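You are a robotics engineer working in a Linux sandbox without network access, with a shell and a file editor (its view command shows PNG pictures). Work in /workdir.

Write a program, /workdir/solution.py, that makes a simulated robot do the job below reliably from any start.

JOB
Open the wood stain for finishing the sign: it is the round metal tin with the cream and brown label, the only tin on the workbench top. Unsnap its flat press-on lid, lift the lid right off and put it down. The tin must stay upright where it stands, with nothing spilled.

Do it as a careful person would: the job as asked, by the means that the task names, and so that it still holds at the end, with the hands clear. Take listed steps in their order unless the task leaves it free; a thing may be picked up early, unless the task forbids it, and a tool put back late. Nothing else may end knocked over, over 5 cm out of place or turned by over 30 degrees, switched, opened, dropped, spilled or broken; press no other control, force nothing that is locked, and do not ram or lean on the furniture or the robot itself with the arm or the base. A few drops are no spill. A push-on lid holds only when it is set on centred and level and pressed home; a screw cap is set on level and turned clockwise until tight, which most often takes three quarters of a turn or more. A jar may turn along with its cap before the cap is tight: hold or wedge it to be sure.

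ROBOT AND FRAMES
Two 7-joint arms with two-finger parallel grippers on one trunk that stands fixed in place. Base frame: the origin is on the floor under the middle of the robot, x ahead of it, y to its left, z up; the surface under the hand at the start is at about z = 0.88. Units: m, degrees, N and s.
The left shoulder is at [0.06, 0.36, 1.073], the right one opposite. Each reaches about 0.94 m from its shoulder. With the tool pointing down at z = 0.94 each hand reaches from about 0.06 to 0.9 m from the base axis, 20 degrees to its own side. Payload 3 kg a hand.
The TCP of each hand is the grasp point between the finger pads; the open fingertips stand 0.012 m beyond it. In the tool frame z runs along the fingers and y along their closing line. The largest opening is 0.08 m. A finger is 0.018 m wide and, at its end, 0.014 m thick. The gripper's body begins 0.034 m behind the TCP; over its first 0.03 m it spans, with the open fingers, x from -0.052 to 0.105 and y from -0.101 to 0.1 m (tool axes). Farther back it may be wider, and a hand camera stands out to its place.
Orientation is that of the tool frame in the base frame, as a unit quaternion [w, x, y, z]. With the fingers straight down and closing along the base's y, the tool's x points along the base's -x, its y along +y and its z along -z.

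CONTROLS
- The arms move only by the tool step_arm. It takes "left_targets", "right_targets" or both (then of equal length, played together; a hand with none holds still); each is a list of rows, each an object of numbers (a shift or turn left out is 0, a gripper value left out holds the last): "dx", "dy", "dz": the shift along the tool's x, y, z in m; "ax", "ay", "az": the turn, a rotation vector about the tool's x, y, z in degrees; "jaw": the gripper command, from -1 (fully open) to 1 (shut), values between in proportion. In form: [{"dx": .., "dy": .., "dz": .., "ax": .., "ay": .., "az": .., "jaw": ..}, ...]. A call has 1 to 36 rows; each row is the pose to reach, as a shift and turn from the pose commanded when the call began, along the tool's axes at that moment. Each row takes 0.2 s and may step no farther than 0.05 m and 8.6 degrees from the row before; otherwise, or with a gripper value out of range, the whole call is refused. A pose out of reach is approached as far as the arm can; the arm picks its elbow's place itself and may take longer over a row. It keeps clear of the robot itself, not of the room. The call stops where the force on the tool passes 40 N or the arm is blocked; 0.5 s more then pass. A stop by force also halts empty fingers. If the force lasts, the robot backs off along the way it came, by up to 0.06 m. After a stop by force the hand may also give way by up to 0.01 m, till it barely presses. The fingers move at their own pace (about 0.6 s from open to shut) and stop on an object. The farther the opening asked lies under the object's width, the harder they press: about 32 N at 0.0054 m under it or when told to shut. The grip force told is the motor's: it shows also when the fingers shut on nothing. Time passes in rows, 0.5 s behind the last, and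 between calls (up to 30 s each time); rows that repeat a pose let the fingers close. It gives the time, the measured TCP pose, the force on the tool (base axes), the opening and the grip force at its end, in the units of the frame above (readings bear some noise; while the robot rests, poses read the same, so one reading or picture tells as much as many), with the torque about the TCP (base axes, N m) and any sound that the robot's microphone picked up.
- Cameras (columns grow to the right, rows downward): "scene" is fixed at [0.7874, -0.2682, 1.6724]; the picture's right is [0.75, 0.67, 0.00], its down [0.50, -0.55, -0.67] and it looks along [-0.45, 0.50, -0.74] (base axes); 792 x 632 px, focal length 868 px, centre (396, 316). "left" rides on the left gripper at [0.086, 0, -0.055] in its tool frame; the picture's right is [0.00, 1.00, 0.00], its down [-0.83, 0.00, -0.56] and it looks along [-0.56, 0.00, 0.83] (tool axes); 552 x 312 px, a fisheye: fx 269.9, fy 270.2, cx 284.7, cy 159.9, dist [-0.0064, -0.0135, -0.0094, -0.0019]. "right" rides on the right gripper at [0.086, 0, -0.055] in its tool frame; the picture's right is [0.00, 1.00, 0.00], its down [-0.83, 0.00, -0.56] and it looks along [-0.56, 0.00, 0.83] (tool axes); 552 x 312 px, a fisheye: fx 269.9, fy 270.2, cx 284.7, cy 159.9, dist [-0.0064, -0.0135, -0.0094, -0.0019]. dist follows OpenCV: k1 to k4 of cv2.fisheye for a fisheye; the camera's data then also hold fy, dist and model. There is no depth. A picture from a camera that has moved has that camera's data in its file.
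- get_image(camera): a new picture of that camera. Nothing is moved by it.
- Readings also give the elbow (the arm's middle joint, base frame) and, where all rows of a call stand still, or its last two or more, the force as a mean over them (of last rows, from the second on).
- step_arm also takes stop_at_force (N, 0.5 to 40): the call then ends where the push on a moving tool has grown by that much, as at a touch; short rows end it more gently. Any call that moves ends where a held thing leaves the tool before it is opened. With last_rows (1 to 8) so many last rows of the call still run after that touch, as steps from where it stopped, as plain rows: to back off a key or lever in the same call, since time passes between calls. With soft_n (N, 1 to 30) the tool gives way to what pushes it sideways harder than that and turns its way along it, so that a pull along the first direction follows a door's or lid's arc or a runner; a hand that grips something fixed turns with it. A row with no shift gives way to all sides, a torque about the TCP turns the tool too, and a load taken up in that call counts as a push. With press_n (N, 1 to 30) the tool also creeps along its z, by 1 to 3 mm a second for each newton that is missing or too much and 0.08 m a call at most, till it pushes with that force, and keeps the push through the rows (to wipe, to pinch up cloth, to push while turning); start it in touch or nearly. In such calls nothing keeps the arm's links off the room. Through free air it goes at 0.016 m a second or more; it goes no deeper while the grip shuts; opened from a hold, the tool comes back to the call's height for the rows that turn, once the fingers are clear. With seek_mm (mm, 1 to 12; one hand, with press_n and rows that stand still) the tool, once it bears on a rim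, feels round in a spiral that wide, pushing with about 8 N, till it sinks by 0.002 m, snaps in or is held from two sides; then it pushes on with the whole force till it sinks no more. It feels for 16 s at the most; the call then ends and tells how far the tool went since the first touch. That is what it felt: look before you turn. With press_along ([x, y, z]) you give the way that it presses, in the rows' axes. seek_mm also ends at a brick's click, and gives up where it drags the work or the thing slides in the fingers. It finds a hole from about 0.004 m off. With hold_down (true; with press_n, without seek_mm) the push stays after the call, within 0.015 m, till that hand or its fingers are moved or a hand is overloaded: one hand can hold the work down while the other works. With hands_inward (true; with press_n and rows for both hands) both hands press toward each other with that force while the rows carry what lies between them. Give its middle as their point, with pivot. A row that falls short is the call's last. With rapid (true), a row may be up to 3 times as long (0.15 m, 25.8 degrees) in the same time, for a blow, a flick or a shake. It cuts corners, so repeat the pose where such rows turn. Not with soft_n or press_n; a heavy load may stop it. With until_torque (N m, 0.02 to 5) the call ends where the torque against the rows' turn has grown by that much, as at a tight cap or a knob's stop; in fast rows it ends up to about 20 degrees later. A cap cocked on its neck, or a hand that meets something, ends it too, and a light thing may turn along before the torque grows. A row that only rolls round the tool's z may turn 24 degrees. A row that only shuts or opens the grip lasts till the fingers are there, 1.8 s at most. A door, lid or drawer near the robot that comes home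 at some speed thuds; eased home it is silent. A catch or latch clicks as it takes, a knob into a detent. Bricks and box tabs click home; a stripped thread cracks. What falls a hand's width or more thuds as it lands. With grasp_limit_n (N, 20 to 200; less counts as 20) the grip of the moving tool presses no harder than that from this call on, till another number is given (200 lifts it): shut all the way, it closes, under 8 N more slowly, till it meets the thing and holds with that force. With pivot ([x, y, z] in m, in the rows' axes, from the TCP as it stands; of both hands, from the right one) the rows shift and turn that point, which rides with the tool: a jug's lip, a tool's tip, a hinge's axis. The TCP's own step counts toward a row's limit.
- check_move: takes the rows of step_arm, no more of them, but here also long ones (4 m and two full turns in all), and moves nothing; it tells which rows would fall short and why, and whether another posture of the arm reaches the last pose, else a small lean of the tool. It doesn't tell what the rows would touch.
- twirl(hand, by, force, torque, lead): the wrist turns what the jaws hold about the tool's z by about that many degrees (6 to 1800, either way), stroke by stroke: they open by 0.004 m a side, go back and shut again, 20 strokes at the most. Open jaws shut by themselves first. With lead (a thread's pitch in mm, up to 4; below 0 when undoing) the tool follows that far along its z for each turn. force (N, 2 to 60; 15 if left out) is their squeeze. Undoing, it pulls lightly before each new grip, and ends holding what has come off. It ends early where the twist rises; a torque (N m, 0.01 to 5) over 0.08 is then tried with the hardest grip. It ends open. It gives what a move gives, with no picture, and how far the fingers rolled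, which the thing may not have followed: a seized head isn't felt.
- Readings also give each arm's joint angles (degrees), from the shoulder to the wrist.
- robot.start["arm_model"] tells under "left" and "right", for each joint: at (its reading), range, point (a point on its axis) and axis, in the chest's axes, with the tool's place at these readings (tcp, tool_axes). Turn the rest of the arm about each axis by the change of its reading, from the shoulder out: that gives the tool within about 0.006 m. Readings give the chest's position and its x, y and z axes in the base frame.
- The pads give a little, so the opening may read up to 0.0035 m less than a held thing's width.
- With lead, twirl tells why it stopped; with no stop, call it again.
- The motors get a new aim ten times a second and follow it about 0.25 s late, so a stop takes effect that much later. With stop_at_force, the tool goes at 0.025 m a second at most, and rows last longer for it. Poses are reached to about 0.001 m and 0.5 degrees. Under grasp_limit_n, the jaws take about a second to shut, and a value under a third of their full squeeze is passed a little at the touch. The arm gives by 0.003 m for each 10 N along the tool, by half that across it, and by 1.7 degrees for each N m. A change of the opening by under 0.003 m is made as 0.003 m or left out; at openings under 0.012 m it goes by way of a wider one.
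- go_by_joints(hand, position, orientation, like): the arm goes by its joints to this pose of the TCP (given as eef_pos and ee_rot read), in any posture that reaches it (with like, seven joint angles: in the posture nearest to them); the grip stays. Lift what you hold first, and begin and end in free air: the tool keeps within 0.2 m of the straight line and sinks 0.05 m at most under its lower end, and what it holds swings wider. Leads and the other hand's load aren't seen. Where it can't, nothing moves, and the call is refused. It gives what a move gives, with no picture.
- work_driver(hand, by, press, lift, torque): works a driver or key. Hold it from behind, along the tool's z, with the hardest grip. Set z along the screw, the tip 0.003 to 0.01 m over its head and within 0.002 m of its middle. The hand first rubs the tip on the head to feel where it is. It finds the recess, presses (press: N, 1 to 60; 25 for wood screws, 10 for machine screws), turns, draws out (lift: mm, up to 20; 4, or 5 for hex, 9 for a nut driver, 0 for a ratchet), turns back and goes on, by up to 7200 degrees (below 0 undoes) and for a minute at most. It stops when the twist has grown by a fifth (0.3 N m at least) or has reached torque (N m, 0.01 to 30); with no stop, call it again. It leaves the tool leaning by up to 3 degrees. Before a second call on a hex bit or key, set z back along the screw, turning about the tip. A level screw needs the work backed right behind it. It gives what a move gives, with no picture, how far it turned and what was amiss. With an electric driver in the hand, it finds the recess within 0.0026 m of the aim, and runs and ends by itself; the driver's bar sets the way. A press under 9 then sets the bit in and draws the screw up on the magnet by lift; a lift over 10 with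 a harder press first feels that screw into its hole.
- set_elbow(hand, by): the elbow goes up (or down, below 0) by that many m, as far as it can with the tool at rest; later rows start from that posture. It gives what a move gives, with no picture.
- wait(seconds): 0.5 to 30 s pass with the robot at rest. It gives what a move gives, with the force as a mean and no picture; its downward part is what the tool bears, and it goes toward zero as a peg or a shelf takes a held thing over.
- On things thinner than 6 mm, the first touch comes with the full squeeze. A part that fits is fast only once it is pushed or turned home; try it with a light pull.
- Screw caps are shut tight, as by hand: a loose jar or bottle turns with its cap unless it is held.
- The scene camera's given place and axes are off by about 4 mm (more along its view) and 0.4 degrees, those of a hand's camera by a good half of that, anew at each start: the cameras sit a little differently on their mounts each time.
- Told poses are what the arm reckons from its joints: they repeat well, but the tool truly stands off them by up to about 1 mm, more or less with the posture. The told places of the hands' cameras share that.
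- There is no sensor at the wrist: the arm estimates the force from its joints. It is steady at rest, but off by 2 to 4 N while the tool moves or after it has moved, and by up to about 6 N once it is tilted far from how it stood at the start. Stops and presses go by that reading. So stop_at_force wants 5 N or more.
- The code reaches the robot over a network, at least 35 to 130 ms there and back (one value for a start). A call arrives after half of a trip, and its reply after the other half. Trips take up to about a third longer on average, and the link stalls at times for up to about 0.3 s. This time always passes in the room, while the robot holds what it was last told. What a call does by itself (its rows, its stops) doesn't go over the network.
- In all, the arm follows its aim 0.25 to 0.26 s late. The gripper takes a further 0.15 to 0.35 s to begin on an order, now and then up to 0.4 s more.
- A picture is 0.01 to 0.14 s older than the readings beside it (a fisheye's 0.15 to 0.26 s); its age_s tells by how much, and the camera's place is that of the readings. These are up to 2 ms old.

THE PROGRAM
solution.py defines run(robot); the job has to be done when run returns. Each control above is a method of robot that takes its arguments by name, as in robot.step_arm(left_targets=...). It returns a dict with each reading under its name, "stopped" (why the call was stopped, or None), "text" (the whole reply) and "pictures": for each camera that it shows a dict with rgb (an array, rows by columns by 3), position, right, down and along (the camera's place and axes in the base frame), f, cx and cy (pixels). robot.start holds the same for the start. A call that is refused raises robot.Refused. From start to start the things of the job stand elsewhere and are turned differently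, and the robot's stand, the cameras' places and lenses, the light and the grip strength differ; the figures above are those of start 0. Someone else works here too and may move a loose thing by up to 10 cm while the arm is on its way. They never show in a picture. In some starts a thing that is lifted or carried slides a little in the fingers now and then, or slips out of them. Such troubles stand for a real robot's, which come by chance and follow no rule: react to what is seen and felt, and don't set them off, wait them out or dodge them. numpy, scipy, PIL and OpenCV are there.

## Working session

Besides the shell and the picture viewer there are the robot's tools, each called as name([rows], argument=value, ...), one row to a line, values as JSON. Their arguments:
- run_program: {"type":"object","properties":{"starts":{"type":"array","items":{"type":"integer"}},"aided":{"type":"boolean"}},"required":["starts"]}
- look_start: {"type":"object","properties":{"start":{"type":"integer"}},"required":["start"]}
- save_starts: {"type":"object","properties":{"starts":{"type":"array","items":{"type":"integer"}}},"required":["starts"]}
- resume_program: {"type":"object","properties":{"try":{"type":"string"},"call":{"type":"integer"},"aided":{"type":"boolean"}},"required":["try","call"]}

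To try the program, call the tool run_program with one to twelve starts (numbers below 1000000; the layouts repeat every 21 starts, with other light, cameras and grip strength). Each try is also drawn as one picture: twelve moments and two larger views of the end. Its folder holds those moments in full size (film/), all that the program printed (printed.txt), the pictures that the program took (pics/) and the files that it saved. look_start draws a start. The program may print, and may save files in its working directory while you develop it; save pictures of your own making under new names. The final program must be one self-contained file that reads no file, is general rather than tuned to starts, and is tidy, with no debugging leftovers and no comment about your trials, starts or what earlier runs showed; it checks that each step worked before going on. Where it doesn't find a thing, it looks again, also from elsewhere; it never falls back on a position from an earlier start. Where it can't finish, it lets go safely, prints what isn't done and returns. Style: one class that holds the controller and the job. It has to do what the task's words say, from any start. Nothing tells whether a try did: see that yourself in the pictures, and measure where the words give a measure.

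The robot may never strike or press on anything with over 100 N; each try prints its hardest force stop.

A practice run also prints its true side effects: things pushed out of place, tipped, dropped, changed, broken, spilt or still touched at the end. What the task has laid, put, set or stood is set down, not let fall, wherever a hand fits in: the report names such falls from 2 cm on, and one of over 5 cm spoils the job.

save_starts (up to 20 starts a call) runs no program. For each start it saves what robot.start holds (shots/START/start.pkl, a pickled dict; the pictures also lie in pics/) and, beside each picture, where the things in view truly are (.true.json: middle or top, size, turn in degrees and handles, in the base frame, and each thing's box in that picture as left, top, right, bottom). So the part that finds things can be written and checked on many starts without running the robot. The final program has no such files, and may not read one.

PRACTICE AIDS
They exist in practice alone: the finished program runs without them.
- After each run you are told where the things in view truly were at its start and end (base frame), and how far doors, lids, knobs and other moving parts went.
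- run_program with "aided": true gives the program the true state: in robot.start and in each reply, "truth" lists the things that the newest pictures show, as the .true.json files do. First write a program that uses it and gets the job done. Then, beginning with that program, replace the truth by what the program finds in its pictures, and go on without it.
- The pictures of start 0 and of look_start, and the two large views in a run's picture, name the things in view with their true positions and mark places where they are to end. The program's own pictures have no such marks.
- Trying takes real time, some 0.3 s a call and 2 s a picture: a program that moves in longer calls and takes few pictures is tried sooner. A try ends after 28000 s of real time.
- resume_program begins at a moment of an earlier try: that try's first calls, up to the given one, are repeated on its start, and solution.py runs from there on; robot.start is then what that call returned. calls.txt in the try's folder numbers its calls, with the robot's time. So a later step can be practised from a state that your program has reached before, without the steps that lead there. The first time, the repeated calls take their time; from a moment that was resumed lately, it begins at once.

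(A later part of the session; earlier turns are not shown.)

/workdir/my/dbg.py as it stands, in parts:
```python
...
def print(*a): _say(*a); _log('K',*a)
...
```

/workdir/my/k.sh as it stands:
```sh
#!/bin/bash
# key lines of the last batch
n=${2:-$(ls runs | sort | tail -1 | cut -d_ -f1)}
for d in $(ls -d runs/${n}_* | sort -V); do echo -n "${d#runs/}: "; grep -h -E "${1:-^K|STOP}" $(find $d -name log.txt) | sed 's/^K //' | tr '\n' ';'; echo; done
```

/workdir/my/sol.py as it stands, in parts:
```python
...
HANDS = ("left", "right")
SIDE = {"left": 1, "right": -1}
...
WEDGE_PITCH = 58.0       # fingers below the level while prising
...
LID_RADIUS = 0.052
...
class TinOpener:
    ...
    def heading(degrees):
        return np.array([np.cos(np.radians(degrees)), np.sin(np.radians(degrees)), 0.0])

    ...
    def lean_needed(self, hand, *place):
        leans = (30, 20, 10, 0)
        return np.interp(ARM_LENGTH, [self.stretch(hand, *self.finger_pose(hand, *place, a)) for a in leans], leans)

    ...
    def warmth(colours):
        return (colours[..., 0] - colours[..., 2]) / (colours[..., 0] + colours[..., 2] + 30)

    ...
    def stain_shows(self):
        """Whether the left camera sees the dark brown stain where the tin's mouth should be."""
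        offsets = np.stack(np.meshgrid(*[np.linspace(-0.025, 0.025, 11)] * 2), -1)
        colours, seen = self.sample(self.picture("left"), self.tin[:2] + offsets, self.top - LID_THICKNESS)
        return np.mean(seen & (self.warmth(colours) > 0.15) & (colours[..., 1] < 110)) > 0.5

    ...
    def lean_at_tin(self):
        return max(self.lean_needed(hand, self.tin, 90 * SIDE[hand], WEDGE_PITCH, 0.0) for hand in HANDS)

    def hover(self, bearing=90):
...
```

```bash
cd /workdir && cp my/sol.py my/sol_v6.py && python3 - <<'E'
s=open('my/sol.py').read()
s=s.replace('''"""Whether the left camera sees the dark brown stain where the tin's mouth should be."""''','''"""Whether the left camera sees the brown stain, not the grey lid, where the tin's mouth should be."""''')
s=s.replace("np.mean(seen & (self.warmth(colours) > 0.15) & (colours[..., 1] < 110)) > 0.5","np.mean(seen & (self.warmth(colours) > 0.24)) > 0.5")
s=s.replace('''        return max(self.lean_needed(hand, self.tin, 90 * SIDE[hand], WEDGE_PITCH, 0.0) for hand in HANDS)
''','''        """How far the hands must lean to reach the lid's edge; 0 unless the tin stands far out."""
        return max(self.lean_needed(hand, self.tin + LID_RADIUS * self.heading(90 * SIDE[hand]), 90 * SIDE[hand],
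                                    WEDGE_PITCH, 0.0) for hand in HANDS)
''')
open('my/sol.py','w').write(s)
E
cat my/sol.py my/dbg.py > solution.py; python3 -c "
import sys; sys.path.insert(0,'my')
import numpy as np, sol
t=sol.TinOpener.__new__(sol.TinOpener)
for x in (0.65,0.8,0.82,0.84,0.866,0.88,0.9):
    t.tin=np.array([x,0.01,1.001]); print(x,t.lean_at_tin())
"
```

```text
0.65 0.0
0.8 0.0
0.82 0.0
0.84 2.329541286117623
0.866 9.332394352813191
0.88 13.502288300097337
0.9 19.5672986417504
```

run_program(starts=[143,164,185,206,227,248], aided=true)

```text
start 143: the program ran to its end; ended at 77 s after 48 calls; force stops 0; side effects: none; picture: runs/045_start143/film.png
truly, at the start (base frame, m): wood stain tin middle [0.866, 0.011, 0.938], turned -45.0 degrees; index card middle [0.559, -0.332, 0.881], turned -131.0 degrees; pencil middle [0.686, -0.12, 0.884], turned -123.0 degrees; rubber stamp middle [0.658, -0.431, 0.919], turned -135.0 degrees; steel parts dish middle [0.439, -0.495, 0.901], turned -45.0 degrees; lid middle [0.866, 0.011, 0.999], turned -45.0 degrees; paint brush middle [0.803, -0.152, 0.888], turned -140.0 degrees
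truly, at the end (base frame, m): wood stain tin middle [0.866, 0.011, 0.938], turned -45.0 degrees; paint brush middle [0.803, -0.152, 0.888], turned -140.0 degrees; stirring rod middle [0.859, -0.208, 0.883], turned -130.0 degrees; double-sided sign middle [1.032, 0.13, 0.886], turned -133.0 degrees; pencil middle [0.686, -0.12, 0.884], turned -123.0 degrees; paper cup middle [0.923, -0.357, 0.936], turned -45.0 degrees; lid middle [0.569, -0.199, 0.882], turned -35.0 degrees; glue bottle middle [1.202, -0.183, 0.967], turned -135.0 degrees
truly, parts that move: kitchen scale tare button slides from 0 (shut) to 2 (open) mm: -0 at the start, -0 to -0 on the way, -0 at the end; right workbench drawer slides from 0 (shut) to 385 (open) mm: 0 at the start, 0 to 0 on the way, 0 at the end
Done: the tin stands open and its lid lies on the bench.

start 164: the program ran to its end; ended at 120 s after 79 calls; force stops 0; side effects: none; picture: runs/045_start164/film.png
truly, at the start (base frame, m): wood stain tin middle [0.866, 0.011, 0.938], turned -45.0 degrees; index card middle [0.559, -0.332, 0.881], turned -131.0 degrees; rubber stamp middle [0.658, -0.431, 0.919], turned -135.0 degrees; pencil middle [0.686, -0.12, 0.884], turned -123.0 degrees; steel parts dish middle [0.439, -0.495, 0.901], turned -45.0 degrees; paint brush middle [0.803, -0.152, 0.888], turned -140.0 degrees; lid middle [0.866, 0.011, 0.999], turned -45.0 degrees; right workbench drawer middle [0.663, -0.28, 0.759], slid to 0.0 (shut 0.0, open 0.385); stirring rod middle [0.859, -0.208, 0.883], turned -130.0 degrees
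truly, at the end (base frame, m): wood stain tin middle [0.851, 0.011, 0.938], turned -35.0 degrees; paint brush middle [0.803, -0.152, 0.888], turned -140.0 degrees; stirring rod middle [0.859, -0.208, 0.883], turned -130.0 degrees; pencil middle [0.686, -0.12, 0.884], turned -123.0 degrees; double-sided sign middle [1.032, 0.13, 0.886], turned -133.0 degrees; paper cup middle [0.923, -0.357, 0.936], turned -45.0 degrees; lid middle [0.565, -0.203, 0.882], turned -34.0 degrees; glue bottle middle [1.202, -0.183, 0.967], turned -135.0 degrees
truly, parts that move: right workbench drawer slides from 0 (shut) to 385 (open) mm: 0 at the start, 0 to 0 on the way, 0 at the end; kitchen scale tare button slides from 0 (shut) to 2 (open) mm: -0 at the start, -0 to -0 on the way, -0 at the end
Done: the tin stands open and its lid lies on the bench.

start 185: the program ran to its end; ended at 75 s after 50 calls; force stops 0; side effects: none; picture: runs/045_start185/film.png
truly, at the start (base frame, m): wood stain tin middle [0.866, 0.011, 0.938], turned -45.0 degrees; index card middle [0.559, -0.332, 0.881], turned -131.0 degrees; pencil middle [0.686, -0.12, 0.884], turned -123.0 degrees
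truly, at the end (base frame, m): wood stain tin middle [0.867, 0.008, 0.938], turned -47.0 degrees; paint brush middle [0.803, -0.152, 0.888], turned -140.0 degrees; stirring rod middle [0.859, -0.208, 0.883], turned -130.0 degrees; double-sided sign middle [1.032, 0.13, 0.886], turned -133.0 degrees; pencil middle [0.686, -0.12, 0.884], turned -123.0 degrees; paper cup middle [0.923, -0.357, 0.936], turned -45.0 degrees; glue bottle middle [1.202, -0.183, 0.967], turned -135.0 degrees; lid middle [0.565, -0.207, 0.882], turned -50.0 degrees
truly, parts that move: right workbench drawer slides from 0 (shut) to 385 (open) mm: 0 at the start, 0 to 0 on the way, 0 at the end; kitchen scale tare button slides from 0 (shut) to 2 (open) mm: -0 at the start, -0 to -0 on the way, -0 at the end
Done: the tin stands open and its lid lies on the bench.

start 206: the program ran to its end; ended at 239 s after 156 calls; force stops 0; side effects: none; picture: runs/045_start206/film.png
truly, at the start (base frame, m): wood stain tin middle [0.866, 0.011, 0.938], turned -45.0 degrees; index card middle [0.559, -0.332, 0.881], turned -131.0 degrees; pencil middle [0.686, -0.12, 0.884], turned -123.0 degrees; lid middle [0.866, 0.011, 0.999], turned -45.0 degrees; rubber stamp middle [0.658, -0.431, 0.919], turned -135.0 degrees; steel parts dish middle [0.439, -0.495, 0.901], turned -45.0 degrees; paint brush middle [0.803, -0.152, 0.888], turned -140.0 degrees
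truly, at the end (base frame, m): wood stain tin middle [0.887, 0.011, 0.938], turned -57.0 degrees; paint brush middle [0.803, -0.152, 0.888], turned -140.0 degrees; stirring rod middle [0.859, -0.208, 0.883], turned -130.0 degrees; double-sided sign middle [1.032, 0.13, 0.886], turned -133.0 degrees; pencil middle [0.686, -0.12, 0.884], turned -123.0 degrees; paper cup middle [0.923, -0.357, 0.936], turned -45.0 degrees; lid middle [0.588, -0.204, 0.882], turned -55.0 degrees; glue bottle middle [1.202, -0.183, 0.967], turned -135.0 degrees
truly, parts that move: kitchen scale tare button slides from 0 (shut) to 2 (open) mm: -0 at the start, -0 to -0 on the way, -0 at the end; right workbench drawer slides from 0 (shut) to 385 (open) mm: 0 at the start, 0 to 0 on the way, 0 at the end
Done: the tin stands open and its lid lies on the bench.

start 227: the program ran to its end; ended at 204 s after 127 calls; force stops 1, the hardest at 140 N; side effects: none; picture: runs/045_start227/film.png
truly, at the start (base frame, m): wood stain tin middle [0.866, 0.011, 0.938], turned -45.0 degrees; index card middle [0.559, -0.332, 0.881], turned -131.0 degrees; pencil middle [0.686, -0.12, 0.884], turned -123.0 degrees; rubber stamp middle [0.658, -0.431, 0.919], turned -135.0 degrees; paint brush middle [0.803, -0.152, 0.888], turned -140.0 degrees; steel parts dish middle [0.439, -0.495, 0.901], turned -45.0 degrees
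truly, at the end (base frame, m): wood stain tin middle [0.867, 0.014, 0.938], turned -44.0 degrees; lid middle [0.867, 0.009, 0.999], turned -53.0 degrees; paint brush middle [0.803, -0.152, 0.888], turned -140.0 degrees; stirring rod middle [0.859, -0.208, 0.883], turned -130.0 degrees; double-sided sign middle [1.032, 0.13, 0.886], turned -133.0 degrees; pencil middle [0.686, -0.12, 0.884], turned -123.0 degrees; paper cup middle [0.923, -0.357, 0.936], turned -45.0 degrees; glue bottle middle [1.202, -0.183, 0.967], turned -135.0 degrees; index card middle [0.559, -0.332, 0.881], turned -131.0 degrees; rubber stamp middle [0.658, -0.431, 0.919], turned -135.0 degrees
truly, parts that move: kitchen scale tare button slides from 0 (shut) to 2 (open) mm: -0 at the start, -0 to -0 on the way, -0 at the end
Not done: the lid couldn't be lifted off

start 248: the program ran to its end; ended at 69 s after 51 calls; force stops 1, the hardest at 40 N; side effects: stain tin/cap on the floor; picture: runs/045_start248/film.png
truly, at the start (base frame, m): wood stain tin middle [0.866, 0.011, 0.938], turned -45.0 degrees; index card middle [0.559, -0.332, 0.881], turned -131.0 degrees; rubber stamp middle [0.658, -0.431, 0.919], turned -135.0 degrees; pencil middle [0.686, -0.12, 0.884], turned -123.0 degrees; paint brush middle [0.803, -0.152, 0.888], turned -140.0 degrees; stirring rod middle [0.859, -0.208, 0.883], turned -130.0 degrees; lid middle [0.866, 0.011, 0.999], turned -45.0 degrees; steel parts dish middle [0.439, -0.495, 0.901], turned -45.0 degrees; paper cup middle [0.923, -0.357, 0.936], turned -45.0 degrees; right workbench drawer middle [0.663, -0.28, 0.759], slid to 0.0 (shut 0.0, open 0.385); funnel middle [0.856, -0.53, 0.942], turned -45.0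 degrees
truly, at the end (base frame, m): wood stain tin middle [0.864, 0.011, 0.938], turned -45.0 degrees; rubber stamp middle [0.658, -0.431, 0.919], turned -135.0 degrees; index card middle [0.559, -0.332, 0.881], turned -131.0 degrees; pencil middle [0.686, -0.12, 0.884], turned -123.0 degrees; steel parts dish middle [0.439, -0.495, 0.901], turned -45.0 degrees; paint brush middle [0.803, -0.152, 0.888], turned -140.0 degrees; funnel middle [0.856, -0.53, 0.942], turned -45.0 degrees; paper cup middle [0.923, -0.357, 0.936], turned -45.0 degrees; kitchen scale tare button middle [0.565, -0.643, 0.899], slid to -0.0 (shut 0.0, open 0.002); stirring rod middle [0.859, -0.208, 0.883], turned -130.0 degrees
truly, parts that move: right workbench drawer slides from 0 (shut) to 385 (open) mm: 0 at the start, 0 to 0 on the way, 0 at the end; kitchen scale tare button slides from 0 (shut) to 2 (open) mm: -0 at the start, -0 to -0 on the way, -0 at the end
Not done: the lid isn't seen on the tin, and it hasn't been set down
```

```bash
cd /workdir && my/k.sh; echo; cat runs/045_start248/log.txt | cut -c1-160 | tail -60
```

```text
045_start143: cal [-0.   0.1] lean9;touch True 1001.6;loc [ 0.1 -0.5] ;seat True 0.0;drive True P h46.5;lift True lid-tin [-51.  -2.  63.] tilt 9 tin [0.866, 0.011];down True [ 570. -200.] 0;Done: the tin stands open and its lid lies on the bench.;
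045_start164: cal [1.2 0.9] lean10;touch True 1002.1;loc [ 1.5 -0.4] ;seat True 0.0;drive False  h50.2;loc [1.1 0.7] ;seat True 0.0;drive True P h44.7;lift True lid-tin [-35.   1.  67.] tilt 8 tin [0.851, 0.011];down True [ 570. -200.] 0;Done: the tin stands open and its lid lies on the bench.;
045_start185: cal [ 0.1 -1. ] lean9;touch True 1001.9;loc [ 0. -2.] ;seat True 0.0;drive True P h44.2;lift True lid-tin [-48.   0.  67.] tilt 4 tin [0.867, 0.008];down True [ 565. -205.] 0;Done: the tin stands open and its lid lies on the bench.;
045_start206: cal [0.7 0.5] lean10;touch True 1001.8;loc [0.4 0.9] ;seat True 0.0;drive True P h44.3;lift False lid-tin [ -2. -12.   0.] tilt 0 tin [0.87, 0.015];loc [-0.5  1.7] lid-tin [ -2. -12.   0.] tilt 0 tin [0.87, 0.015];loc [0.3 2. ] ;seat False 0.0;loc [0.7 1.6] ;seat True 0.0;drive True  h47.3;lift False lid-tin [-3.  0.  0.] tilt 0 tin [0.868, 0.013];loc [-0.2  1.3] ;seat True 0.0;drive True  h46.8;lift False lid-tin [-3.  1.  0.] tilt 0 tin [0.869, 0.011];loc [-0.3  2.2] ;seat True 0.0;drive True P h43.4;lift True lid-tin [-56.   0.  64.] tilt 18 tin [0.887, 0.011];down True [ 575. -205.] 0;Done: the tin stands open and its lid lies on the bench.;
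045_start227: cal [ 1.6 -0.3] lean10;touch True 1001.7;loc [ 1.  -0.2] ;seat True 0.0;STOP stopped in row 4 (left hand): the force on the tool passed its limit at 140 N (t;drive True P h38.2;lift False lid-tin [  1. -10.   0.] tilt 0 tin [0.865, 0.011];loc [0.9 1.1] lid-tin [  1. -10.   0.] tilt 0 tin [0.865, 0.011];loc [1.2 1.1] ;seat False 0.0;loc [1.2 1. ] ;seat False 0.0;loc [0.5 0.5] ;seat False 0.0;loc [0.1 1.5] ;seat False 0.0;loc [1.2 1.1] ;seat False 0.0;Not done: the lid couldn't be lifted off;
045_start248: cal [-0.1 -0.5] lean9;touch True 1002.0;loc [ 0.2 -0.5] ;seat True 0.0;drive True P h44.1;STOP stopped in row 4 (right hand): the force on the tool passed its limit at 40 N (t;lift False lid-tin [-9. -6. 25.] tilt 13 tin [0.864, 0.011];Not done: the lid isn't seen on the tin, and it hasn't been set down;

K cal [-0.1 -0.5] lean9
  cmd h31.0 z13.0 a0 | h30.9 z[13.  13.5] H-0 
  cmd h31.0 z13.0 a0 | h31.2 z[12.8 12.7] H0 
  cmd h31.0 z7.0 a0 | h31.0 z[10.  10.1] H-0 
  cmd h50.0 z50.0 a0 | h50.2 z[50.4 50.5] H0 
K touch True 1002.0
K loc [ 0.2 -0.5] 
  cmd h60.0 z-7.5 a0 | h60.5 z[-7.6 -7.4] H-0 
  cmd h60.0 z-7.5 a0 | h60.6 z[-7.5 -7.5] H-0 
  cmd h60.0 z-7.5 a0 | h60.0 z[-7.4 -8.2] H0 
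  cmd h49.5 z-7.5 a0 | h52.9 z[-7.5 -7.1] H6 
  cmd h60.0 z-7.5 a0 | h60.2 z[-7.4 -7.4] H-0 
W r0=52.9
  cmd h60.0 z-3.0 a0 | h59.8 z[-3.2 -2.8] H-0 
  cmd h60.0 z-3.0 a0 | h59.7 z[-3.3 -3. ] H1 
  cmd h49.5 z-3.0 a0 | h51.8 z[-3.2 -3.1] H5 
  cmd h49.5 z-5.0 a0 | h52.1 z[-4.4 -4.2] H5 
  cmd h47.0 z-4.7 a0 | h51.8 z[-4.2 -3.8] H9 
K seat True 0.0
  cmd h46.0 z-6.8 a0 | h51.8 z[-4.1 -3.9] H9 
  cmd h44.0 z-6.8 a0 | h51.6 z[-4.2 -3.9] H13 
  cmd h42.0 z-6.8 a0 | h51.7 z[-4.1 -4.2] H16 
   txt heard: pop
  cmd h40.0 z-6.8 a0 | h48.6 z[-2.6 -1.9] H13 P
  cmd h38.0 z-2.0 a0 | h44.1 z[0.6 0.6] H10 P
K drive True P h44.1
STOP stopped in row 4 (right hand): the force on the tool passed its limit at 40 N (t
  cmd h38.0 z50.0 a0 | h40.7 z[5.4 5.6] H1 P
K lift False lid-tin [-9. -6. 25.] tilt 13 tin [0.864, 0.011]
   txt heard: thud
  cmd h60.0 z50.0 a0 | h59.2 z[49.1 49.7] H0 P
  cmd h72.0 z60.0 a0 | h70.9 z[59.3 59.8] H-1 P
K Not done: the lid isn't seen on the tin, and it hasn't been set down
```

```bash
cd /workdir && grep -n -B25 -A12 STOP runs/045_start227/log.txt | cut -c1-200
```

```text
3-  cmd h31.0 z13.0 a0 | h31.4 z[13.1 13.1] H-1 
4-  cmd h31.0 z7.0 a0 | h31.3 z[9.7 9.8] H-1 
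5-  cmd h50.0 z50.0 a0 | h50.3 z[50.6 49.8] H1 
6-K touch True 1001.7
7-K loc [ 1.  -0.2] 
8-  cmd h60.0 z-7.5 a0 | h60.4 z[-7.5 -7.7] H-0 
9-  cmd h60.0 z-7.5 a0 | h60.4 z[-7.3 -7.8] H-0 
10-  cmd h60.0 z-7.5 a0 | h59.8 z[-7.9 -7.7] H0 
11-  cmd h49.5 z-7.5 a0 | h53.0 z[-7.7 -7.4] H6 
12-  cmd h60.0 z-7.5 a0 | h59.7 z[-7.8 -7.1] H-1 
13-W r0=53.0
14-  cmd h60.0 z-3.0 a0 | h59.8 z[-2.9 -2.9] H-0 
15-  cmd h60.0 z-3.0 a0 | h60.1 z[-2.9 -3. ] H-0 
16-  cmd h49.5 z-3.0 a0 | h52.2 z[-2.5 -2.8] H4 
17-  cmd h49.5 z-5.0 a0 | h52.2 z[-4.4 -3.9] H3 
18-  cmd h47.0 z-4.7 a0 | h51.9 z[-4.6 -3.6] H7 
19-K seat True 0.0
20-  cmd h46.0 z-6.9 a0 | h51.9 z[-4.5 -4.8] H9 
21-  cmd h44.0 z-6.9 a0 | h51.7 z[-4.5 -4.7] H12 
22-  cmd h42.0 z-6.9 a0 | h51.6 z[-4.4 -4.6] H15 
23-  cmd h40.0 z-6.9 a0 | h51.5 z[-4.4 -4.6] H18 
24-  cmd h38.0 z-6.9 a0 | h51.4 z[-4.4 -4.6] H21 
25-  cmd h36.0 z-6.9 a0 | h51.4 z[-4.4 -4.6] H24 
26-   txt heard: pop
27-  cmd h34.0 z-6.9 a0 | h49.1 z[-1.6 -4.5] H23 P
28:STOP stopped in row 4 (left hand): the force on the tool passed its limit at 140 N (t
29-  cmd h38.0 z-2.0 a0 | h38.2 z[4.9 3.7] H1 P
30-K drive True P h38.2
31-  cmd h38.0 z50.0 a0 | h37.3 z[48.9 49.2] H-0 P
32-K lift False lid-tin [  1. -10.   0.] tilt 0 tin [0.865, 0.011]
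33-  cmd h60.0 z50.0 a0 | h58.9 z[49.  49.3] H-0 P
34-  cmd h72.0 z60.0 a0 | h71.1 z[58.6 58.6] H-1 P
35-K loc [0.9 1.1] lid-tin [  1. -10.   0.] tilt 0 tin [0.865, 0.011]
36-  cmd h69.7 z-7.5 a0 | h68.8 z[-8.8 -8.3] H-1 P
37-  cmd h69.7 z-7.5 a0 | h68.9 z[-8.8 -8.7] H-0 P
38-  cmd h69.7 z-7.5 a0 | h69.7 z[-7.9 -7.8] H-0 P
39-  cmd h49.5 z-7.5 a0 | h54.0 z[-6.8 -8.2] H7 P
40-  cmd h69.7 z-7.5 a0 | h69.7 z[-7.8 -7.9] H1 P
```

View /workdir/runs/045_start248/film.png

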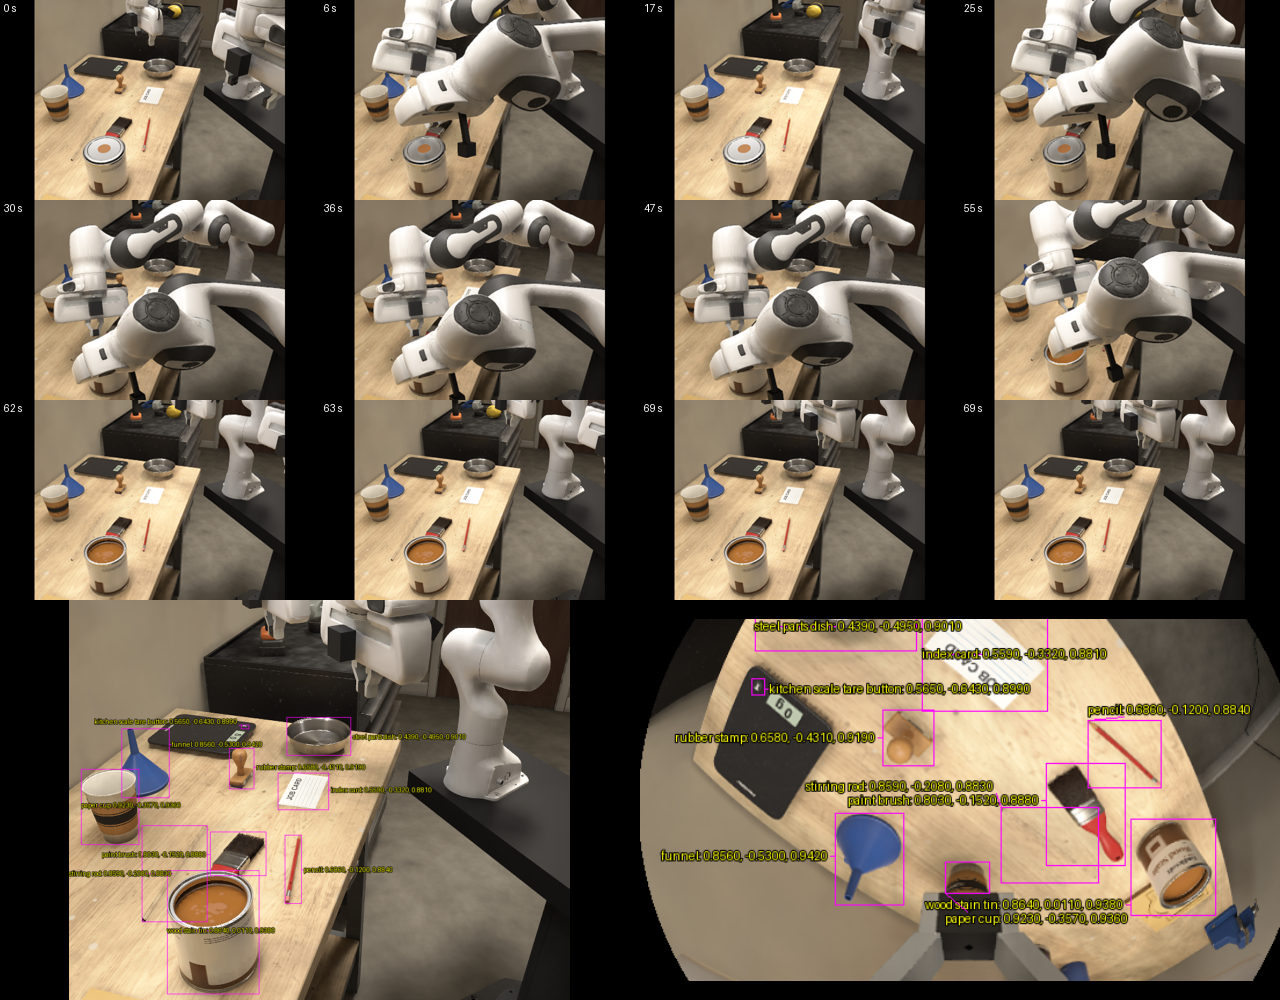

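```bash
cd /workdir && grep -h STOP runs/0[2-4]*/log.txt | cut -c1-120 | head -30; grep -l STOP runs/0[2-4]*/log.txt; grep -h -i "txt" runs/045_start227/log.txt runs/045_start248/log.txt | sort | uniq -c | head
```

```text
STOP stopped in row 2 (right hand): the force on the tool passed its limit at 40 N (t
STOP stopped in row 3 (left hand): the force on the tool passed its limit at 40 N (th
STOP stopped in row 2 (left hand): the force on the tool passed its limit at 40 N (th
STOP stopped in row 5 (left hand): the force on the tool passed its limit at 40 N (th
STOP stopped in row 4 (left hand): the force on the tool passed its limit at 140 N (t
STOP stopped in row 4 (right hand): the force on the tool passed its limit at 40 N (t
runs/028_start51/log.txt
runs/031_start38/log.txt
runs/032_start0/log.txt
runs/038_start17/log.txt
runs/045_start227/log.txt
runs/045_start248/log.txt
      2    txt heard: pop
      1    txt heard: snap
      1    txt heard: thud
```

```bash
cd /workdir && for d in 028_start51 031_start38 032_start0 038_start17; do echo == $d; grep -B8 -A4 STOP runs/$d/log.txt | cut -c1-150; done; grep -n -B6 -A3 snap runs/045_start227/log.txt
```

```text
== 028_start51
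  cmd h58.0 z-2.7 | h57.8 z[-2.3 -2.6] H0 
  cmd h58.0 z-2.7 | h58.4 z[-2.4 -2.7] H-0 
  cmd h49.5 z-2.7 | h51.8 z[-2.7 -3.1] H4 
  cmd h49.5 z-5.0 | h51.6 z[-3.9 -3.7] H4 
  cmd h47.0 z-4.7 | h51.4 z[-3.9 -3.7] H10 
  cmd h46.0 z-4.0 | h51.4 z[-3.8 -3.7] H11 
  cmd h44.0 z-4.0 | h51.2 z[-3.8 -3.8] H15 
  cmd h42.0 z-4.0 | h51.4 z[-3.8 -3.7] H19 
STOP stopped in row 2 (right hand): the force on the tool passed its limit at 40 N (t
  cmd h40.0 z-4.0 | h48.4 z[-1.9 -1.6] H1 P
  cmd h38.0 z-2.0 | h45.8 z[ 0.  -0.8] H18 P
  cmd h38.0 z50.0 | h45.4 z[52.4 48.4] H18 P
open True [40.2 42.9]
== 031_start38
  cmd h49.5 z-2.7 | h52.5 z[-2.  -3.7] H6 
     F [0.4, 4.8, -2.3] [-0.7, -8.0, -2.9]
  cmd h49.5 z-6.0 | h52.3 z[-3.8 -4.2] H5 
     F [-0.3, 4.4, -0.1] [0.2, -5.8, 0.8]
  cmd h47.0 z-5.5 | h52.2 z[-3.7 -4.1] H9 
     F [-0.8, 8.2, -1.6] [-0.5, -9.0, 0.7]
  cmd h46.0 z-5.0 | h49.3 z[-2.7 -2.7] H5 P
K pop True o 6 lid-tin [12.  0.  0.] tilt 0 tin [0.871, 0.011]
STOP stopped in row 3 (left hand): the force on the tool passed its limit at 40 N (th
  cmd h38.0 z-2.0 | h47.3 z[-0.7 -1.7] H1 P
  cmd h38.0 z50.0 | h38.5 z[48.9 50.9] H1 P
K up False lid-tin [16.  0.  0.] tilt 0 tin [0.873, 0.01]
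== 032_start0
  cmd h50.5 z-7.0 | h52.3 z[-3.8 -3.1] H5 
  cmd h47.0 z-6.0 | h52.1 z[-3.8 -3.3] H12 
  cmd h46.0 z-5.0 | h52.1 z[-3.6 -3.1] H15 
  cmd h44.0 z-5.0 | h51.7 z[-3.5 -2.9] H19 
  cmd h42.0 z-5.0 | h51.8 z[-3.3 -3.1] H21 
  cmd h40.0 z-5.0 | h51.6 z[-3.3 -3.4] H25 
  cmd h38.0 z-5.0 | h51.6 z[-3.2 -3.3] H29 
  cmd h36.0 z-5.0 | h51.5 z[-3.2 -3.2] H34 
STOP stopped in row 2 (left hand): the force on the tool passed its limit at 40 N (th
  cmd h34.0 z-5.0 | h53.1 z[-2.1 -2.9] H5 
K pop False o 18 lid-tin [0. 0. 0.] tilt 0 tin [0.544, 0.049]
== 038_start17
G h30 z-7 l9|47.3 2/-1 H26 L-1,2,9 t4
  cmd h28.0 z-6.7 a0 | h46.6 z[ 2.  -0.5] H30 P
G h28 z-7 l9|46.6 2/-1 H30 L-1,3,10 t5
  cmd h28.0 z-6.7 a5 | h46.1 z[2.8 1.6] H26 P
G h28 z-7 l13|46.1 3/2 H26 L-1,4,11 t6
  cmd h38.0 z-2.0 a5 | h46.5 z[3.8 2.7] H10 P
G h38 z-2 l13|46.5 4/3 H10 L-1,4,12 t4
K drive True P h46.5
STOP stopped in row 5 (left hand): the force on the tool passed its limit at 40 N (th
  cmd h38.0 z4.0 a5 | h44.3 z[4.9 6.5] H1 P
G h38 z4 l10|44.3 5/6 H1 L3,5,17 t4
  cmd h38.0 z7.0 a5 | h42.7 z[7.1 6.7] H9 P
G h38 z7 l5|42.7 7/7 H9 L2,2,22 t7
39-  cmd h49.5 z-7.5 a0 | h54.0 z[-6.8 -8.2] H7 P
40-  cmd h69.7 z-7.5 a0 | h69.7 z[-7.8 -7.9] H1 P
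41-W r0=54.0
42-  cmd h69.7 z30.0 a0 | h69.9 z[30.1 29.8] H-0 P
43-  cmd h12.0 z30.0 a0 | h12.3 z[30.2 30.5] H-1 P
44-  cmd h12.0 z1.0 a0 | h12.2 z[7.6 7.7] H-1 P
45:   txt heard: snap
46-  cmd h12.0 z50.0 a0 | h12.4 z[50.1 50.8] H-0 
47-K loc [1.2 1.1] 
48-  cmd h60.0 z-7.5 a0 | h60.1 z[-7.3 -7.6] H0 
```

```bash
cd /workdir && sed -n 47,92p runs/045_start227/log.txt | cut -c1-150; echo; sed -n 1,200p runs/045_start206/log.txt | grep -v "h60\.\|h72\." | cut -c1-120
```

```text
K loc [1.2 1.1] 
  cmd h60.0 z-7.5 a0 | h60.1 z[-7.3 -7.6] H0 
  cmd h60.0 z-7.5 a0 | h60.2 z[-7.1 -7.7] H0 
  cmd h60.0 z-7.5 a0 | h60.0 z[-8.2 -7.1] H-0 
  cmd h49.5 z-7.5 a0 | h53.3 z[-7.5 -9. ] H6 
  cmd h60.0 z-7.5 a0 | h59.7 z[-7.4 -7.5] H-0 
W r0=53.3
  cmd h60.0 z-3.0 a0 | h59.9 z[-3.3 -2.7] H-1 
  cmd h60.0 z-3.0 a0 | h60.3 z[-2.9 -2.9] H-0 
  cmd h49.5 z-3.0 a0 | h52.6 z[-2.4 -2.2] H5 
  cmd h49.5 z-5.0 a0 | h52.1 z[-2.3 -6.2] H3 
  cmd h47.0 z-4.7 a0 | h51.6 z[-1.8 -6.8] H8 
K seat False 0.0
  cmd h60.0 z-4.7 a0 | h59.9 z[-5.  -4.8] H-0 
  cmd h72.0 z60.0 a0 | h72.0 z[59.7 60.5] H-0 
K loc [1.2 1. ] 
  cmd h60.0 z-7.5 a0 | h60.0 z[-7.8 -7.5] H0 
  cmd h60.0 z-7.5 a0 | h60.1 z[-7.5 -7.2] H0 
  cmd h60.0 z-7.5 a0 | h60.2 z[-7.4 -7.4] H-1 
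  cmd h49.5 z-7.5 a0 | h53.0 z[-7.1 -9.5] H6 
  cmd h60.0 z-7.5 a0 | h60.5 z[-7.2 -8.2] H-1 
W r0=53.0
  cmd h60.0 z-3.0 a0 | h60.3 z[-3.3 -3.7] H0 
  cmd h60.0 z-3.0 a0 | h59.7 z[-3.4 -2.5] H0 
  cmd h49.5 z-3.0 a0 | h51.8 z[-1.4 -1.6] H5 
  cmd h49.5 z-5.0 a0 | h51.8 z[-1.4 -1.6] H5 
  cmd h47.0 z-4.7 a0 | h51.4 z[-1.5 -1.5] H8 
K seat False 0.0
  cmd h60.0 z-4.7 a0 | h60.1 z[-4.6 -4.2] H-1 
  cmd h72.0 z60.0 a0 | h71.7 z[59.7 60.8] H-1 
K loc [0.5 0.5] 
  cmd h60.0 z-7.5 a0 | h59.5 z[-7.  -6.4] H-1 
  cmd h60.0 z-7.5 a0 | h59.7 z[-7.  -6.7] H-1 
  cmd h60.0 z-7.5 a0 | h60.6 z[-7.9 -8. ] H-0 
  cmd h49.5 z-7.5 a0 | h53.1 z[-7.  -9.4] H5 
  cmd h60.0 z-7.5 a0 | h60.0 z[-7.5 -8. ] H-0 
W r0=53.1
  cmd h60.0 z-3.0 a0 | h60.2 z[-2.8 -3.2] H-0 
  cmd h60.0 z-3.0 a0 | h60.1 z[-2.7 -3.2] H-2 
  cmd h49.5 z-3.0 a0 | h52.1 z[-2.  -2.8] H5 
  cmd h49.5 z-5.0 a0 | h51.6 z[-1.9 -6.5] H3 
  cmd h47.0 z-4.7 a0 | h51.0 z[-1.5 -6.7] H5 
K seat False 0.0
  cmd h60.0 z-4.7 a0 | h60.4 z[-5.2 -4.7] H-0 
  cmd h72.0 z60.0 a0 | h72.3 z[59.7 59.6] H-0 
K loc [0.1 1.5] 

K cal [0.7 0.5] lean10
  cmd h31.0 z13.0 a0 | h31.1 z[12.7 12.8] H-2 
  cmd h31.0 z13.0 a0 | h31.0 z[13.9 13. ] H-1 
  cmd h31.0 z7.0 a0 | h31.0 z[9.8 9.9] H-1 
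  cmd h50.0 z50.0 a0 | h49.6 z[50.7 50.1] H-1 
K touch True 1001.8
K loc [0.4 0.9] 
  cmd h49.5 z-7.5 a0 | h53.0 z[-7.1 -7.4] H4 
W r0=53.0
  cmd h49.5 z-3.0 a0 | h52.3 z[-3.2 -2.9] H2 
  cmd h49.5 z-5.0 a0 | h52.2 z[-4.5 -5.1] H2 
  cmd h47.0 z-4.7 a0 | h52.0 z[-4.3 -5.1] H7 
K seat True 0.0
  cmd h46.0 z-6.9 a0 | h52.0 z[-4.4 -4.9] H9 
  cmd h44.0 z-6.9 a0 | h51.8 z[-4.2 -4.8] H11 
  cmd h42.0 z-6.9 a0 | h51.7 z[-4.3 -4.7] H14 
  cmd h40.0 z-6.9 a0 | h51.6 z[-4.3 -4.7] H17 
  cmd h38.0 z-6.9 a0 | h51.6 z[-4.6 -5. ] H20 
  cmd h36.0 z-6.9 a0 | h51.6 z[-4.5 -4.8] H23 
   txt heard: pop
  cmd h34.0 z-6.9 a0 | h46.9 z[-0.2 -3. ] H19 P
  cmd h38.0 z-2.0 a0 | h44.3 z[1.2 0.1] H9 P
K drive True P h44.3
  cmd h38.0 z50.0 a0 | h38.2 z[50.8 50.4] H-2 P
K lift False lid-tin [ -2. -12.   0.] tilt 0 tin [0.87, 0.015]
K loc [-0.5  1.7] lid-tin [ -2. -12.   0.] tilt 0 tin [0.87, 0.015]
  cmd h68.3 z-7.5 a0 | h68.5 z[-6.8 -7. ] H-0 P
  cmd h68.3 z-7.5 a0 | h68.6 z[-6.8 -7. ] H-0 P
  cmd h68.3 z-7.5 a0 | h68.3 z[-7.7 -7. ] H-0 P
  cmd h49.5 z-7.5 a0 | h52.4 z[-7.4 -7.5] H4 P
  cmd h68.3 z-7.5 a0 | h68.2 z[-7.5 -8. ] H-1 P
W r0=52.4
  cmd h68.3 z30.0 a0 | h68.3 z[29.6 30. ] H-1 P
  cmd h12.0 z30.0 a0 | h12.6 z[30.7 29.8] H-2 P
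  cmd h12.0 z1.0 a0 | h12.0 z[7.4 7.5] H-2 P
   txt heard: snap
  cmd h12.0 z50.0 a0 | h12.1 z[49.2 50. ] H-2 
K loc [0.3 2. ] 
  cmd h49.5 z-7.5 a0 | h52.3 z[-7.1 -7.8] H4 
W r0=52.3
  cmd h49.5 z-3.0 a0 | h51.8 z[-2.1 -1.9] H3 
  cmd h49.5 z-5.0 a0 | h51.9 z[-4.8 -2. ] H4 
  cmd h47.0 z-4.7 a0 | h51.2 z[-4.2 -1.4] H6 
K seat False 0.0
K loc [0.7 1.6] 
  cmd h49.5 z-7.5 a0 | h52.4 z[-7.  -7.6] H4 
W r0=52.4
  cmd h49.5 z-3.0 a0 | h51.6 z[-2.7 -1.8] H3 
  cmd h49.5 z-5.0 a0 | h51.5 z[-4.5 -1.8] H4 
  cmd h47.0 z-4.7 a0 | h51.5 z[-4.3 -2.1] H7 
K seat True 0.0
  cmd h46.0 z-7.2 a0 | h51.4 z[-4.7 -2.2] H8 
  cmd h44.0 z-7.2 a0 | h51.1 z[-4.7 -2. ] H11 
  cmd h42.0 z-7.2 a0 | h50.9 z[-4.8 -1.6] H14 
  cmd h40.0 z-7.2 a0 | h49.2 z[-7.1 -0.5] H14 
  cmd h38.0 z-2.0 a0 | h47.3 z[-3.3  1.9] H15 
K drive True  h47.3
  cmd h38.0 z50.0 a0 | h38.0 z[50.5 50. ] H-2 
K lift False lid-tin [-3.  0.  0.] tilt 0 tin [0.868, 0.013]
K loc [-0.2  1.3] 
  cmd h49.5 z-7.5 a0 | h52.5 z[-7.5 -6.9] H4 
W r0=52.5
  cmd h49.5 z-3.0 a0 | h51.8 z[-3.6 -2. ] H2 
  cmd h49.5 z-5.0 a0 | h51.8 z[-5.1 -2. ] H3 
  cmd h47.0 z-4.7 a0 | h51.6 z[-4.8 -2. ] H7 
K seat True 0.0
  cmd h46.0 z-6.8 a0 | h51.5 z[-4.8 -2. ] H8 
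  cmd h44.0 z-6.8 a0 | h51.5 z[-4.7 -1.9] H11 
  cmd h42.0 z-6.8 a0 | h51.2 z[-4.6 -2. ] H13 
  cmd h40.0 z-6.8 a0 | h51.2 z[-4.6 -1.9] H16 
  cmd h38.0 z-6.8 a0 | h51.1 z[-4.5 -2. ] H19 
  cmd h36.0 z-6.8 a0 | h50.9 z[-4.5 -1.8] H23 
  cmd h34.0 z-6.8 a0 | h50.8 z[-4.4 -1.7] H26 
  cmd h32.0 z-6.8 a0 | h50.7 z[-4.2 -1.6] H29 
  cmd h32.0 z-6.8 a5 | h50.6 z[-4.2 -1.6] H28 
  cmd h32.0 z-6.8 a-5 | h47.1 z[-4.8  3. ] H23 
  cmd h38.0 z-2.0 a-5 | h46.8 z[-2.7  3.8] H13 
K drive True  h46.8
  cmd h38.0 z50.0 a-5 | h37.8 z[49.3 50.3] H-0 
K lift False lid-tin [-3.  1.  0.] tilt 0 tin [0.869, 0.011]
K loc [-0.3  2.2] 
  cmd h49.5 z-7.5 a0 | h52.4 z[-6.7 -8.5] H3 
W r0=52.4
  cmd h49.5 z-3.0 a0 | h51.9 z[-3.5 -3.1] H3 
  cmd h49.5 z-5.0 a0 | h52.0 z[-4.6 -3.6] H4 
  cmd h47.0 z-4.7 a0 | h51.8 z[-4.2 -3.2] H7 
K seat True 0.0
  cmd h46.0 z-6.9 a0 | h51.6 z[-4.7 -3.9] H8 
  cmd h44.0 z-6.9 a0 | h51.6 z[-4.3 -4. ] H11 
  cmd h42.0 z-6.9 a0 | h51.5 z[-4.5 -3.7] H14 
  cmd h40.0 z-6.9 a0 | h51.3 z[-4.8 -4.7] H18 
  cmd h38.0 z-6.9 a0 | h51.2 z[-4.6 -4.6] H22 
  cmd h36.0 z-6.9 a0 | h51.1 z[-4.8 -4.4] H23 
  cmd h34.0 z-6.9 a0 | h50.9 z[-4.7 -4.1] H26 
  cmd h32.0 z-6.9 a0 | h50.9 z[-4.8 -3.9] H30 
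  cmd h32.0 z-6.9 a5 | h51.0 z[-5.1 -3.2] H28 
   txt heard: pop
  cmd h32.0 z-6.9 a-5 | h43.3 z[-2.5 -1.2] H20 P
  cmd h38.0 z-2.0 a-5 | h43.4 z[-1.3 -1.3] H8 P
K drive True P h43.4
  cmd h38.0 z50.0 a-5 | h43.9 z[49.8 51.1] H9 P
K lift True lid-tin [-56.   0.  64.] tilt 18 tin [0.887, 0.011]
  cmd h46.4 z63.4 a0 | h52.0 z[63.6 63.5] H11 P
  cmd h46.4 z-81.3 a0 | h52.0 z[-82.6 -81.6] H12 P
  cmd h46.4 z-91.3 a0 | h52.1 z[-92.1 -91.7] H12 P
  cmd h46.4 z-100.3 a0 | h51.9 z[-101.2  -99.7] H12 P
  cmd h51.0 z-101.8 a0 | h52.2 z[-101.5 -100.2] H2 P
  cmd h58.0 z-101.8 a0 | h57.1 z[-100.6 -100.3] H-2 P
  cmd h63.0 z-98.3 a0 | h62.7 z[-97.5 -99.2] H-2 P
  cmd h63.0 z63.4 a0 | h63.5 z[63.9 62.9] H-0 P
K down True [ 575. -205.] 0
K Done: the tin stands open and its lid lies on the bench.
```

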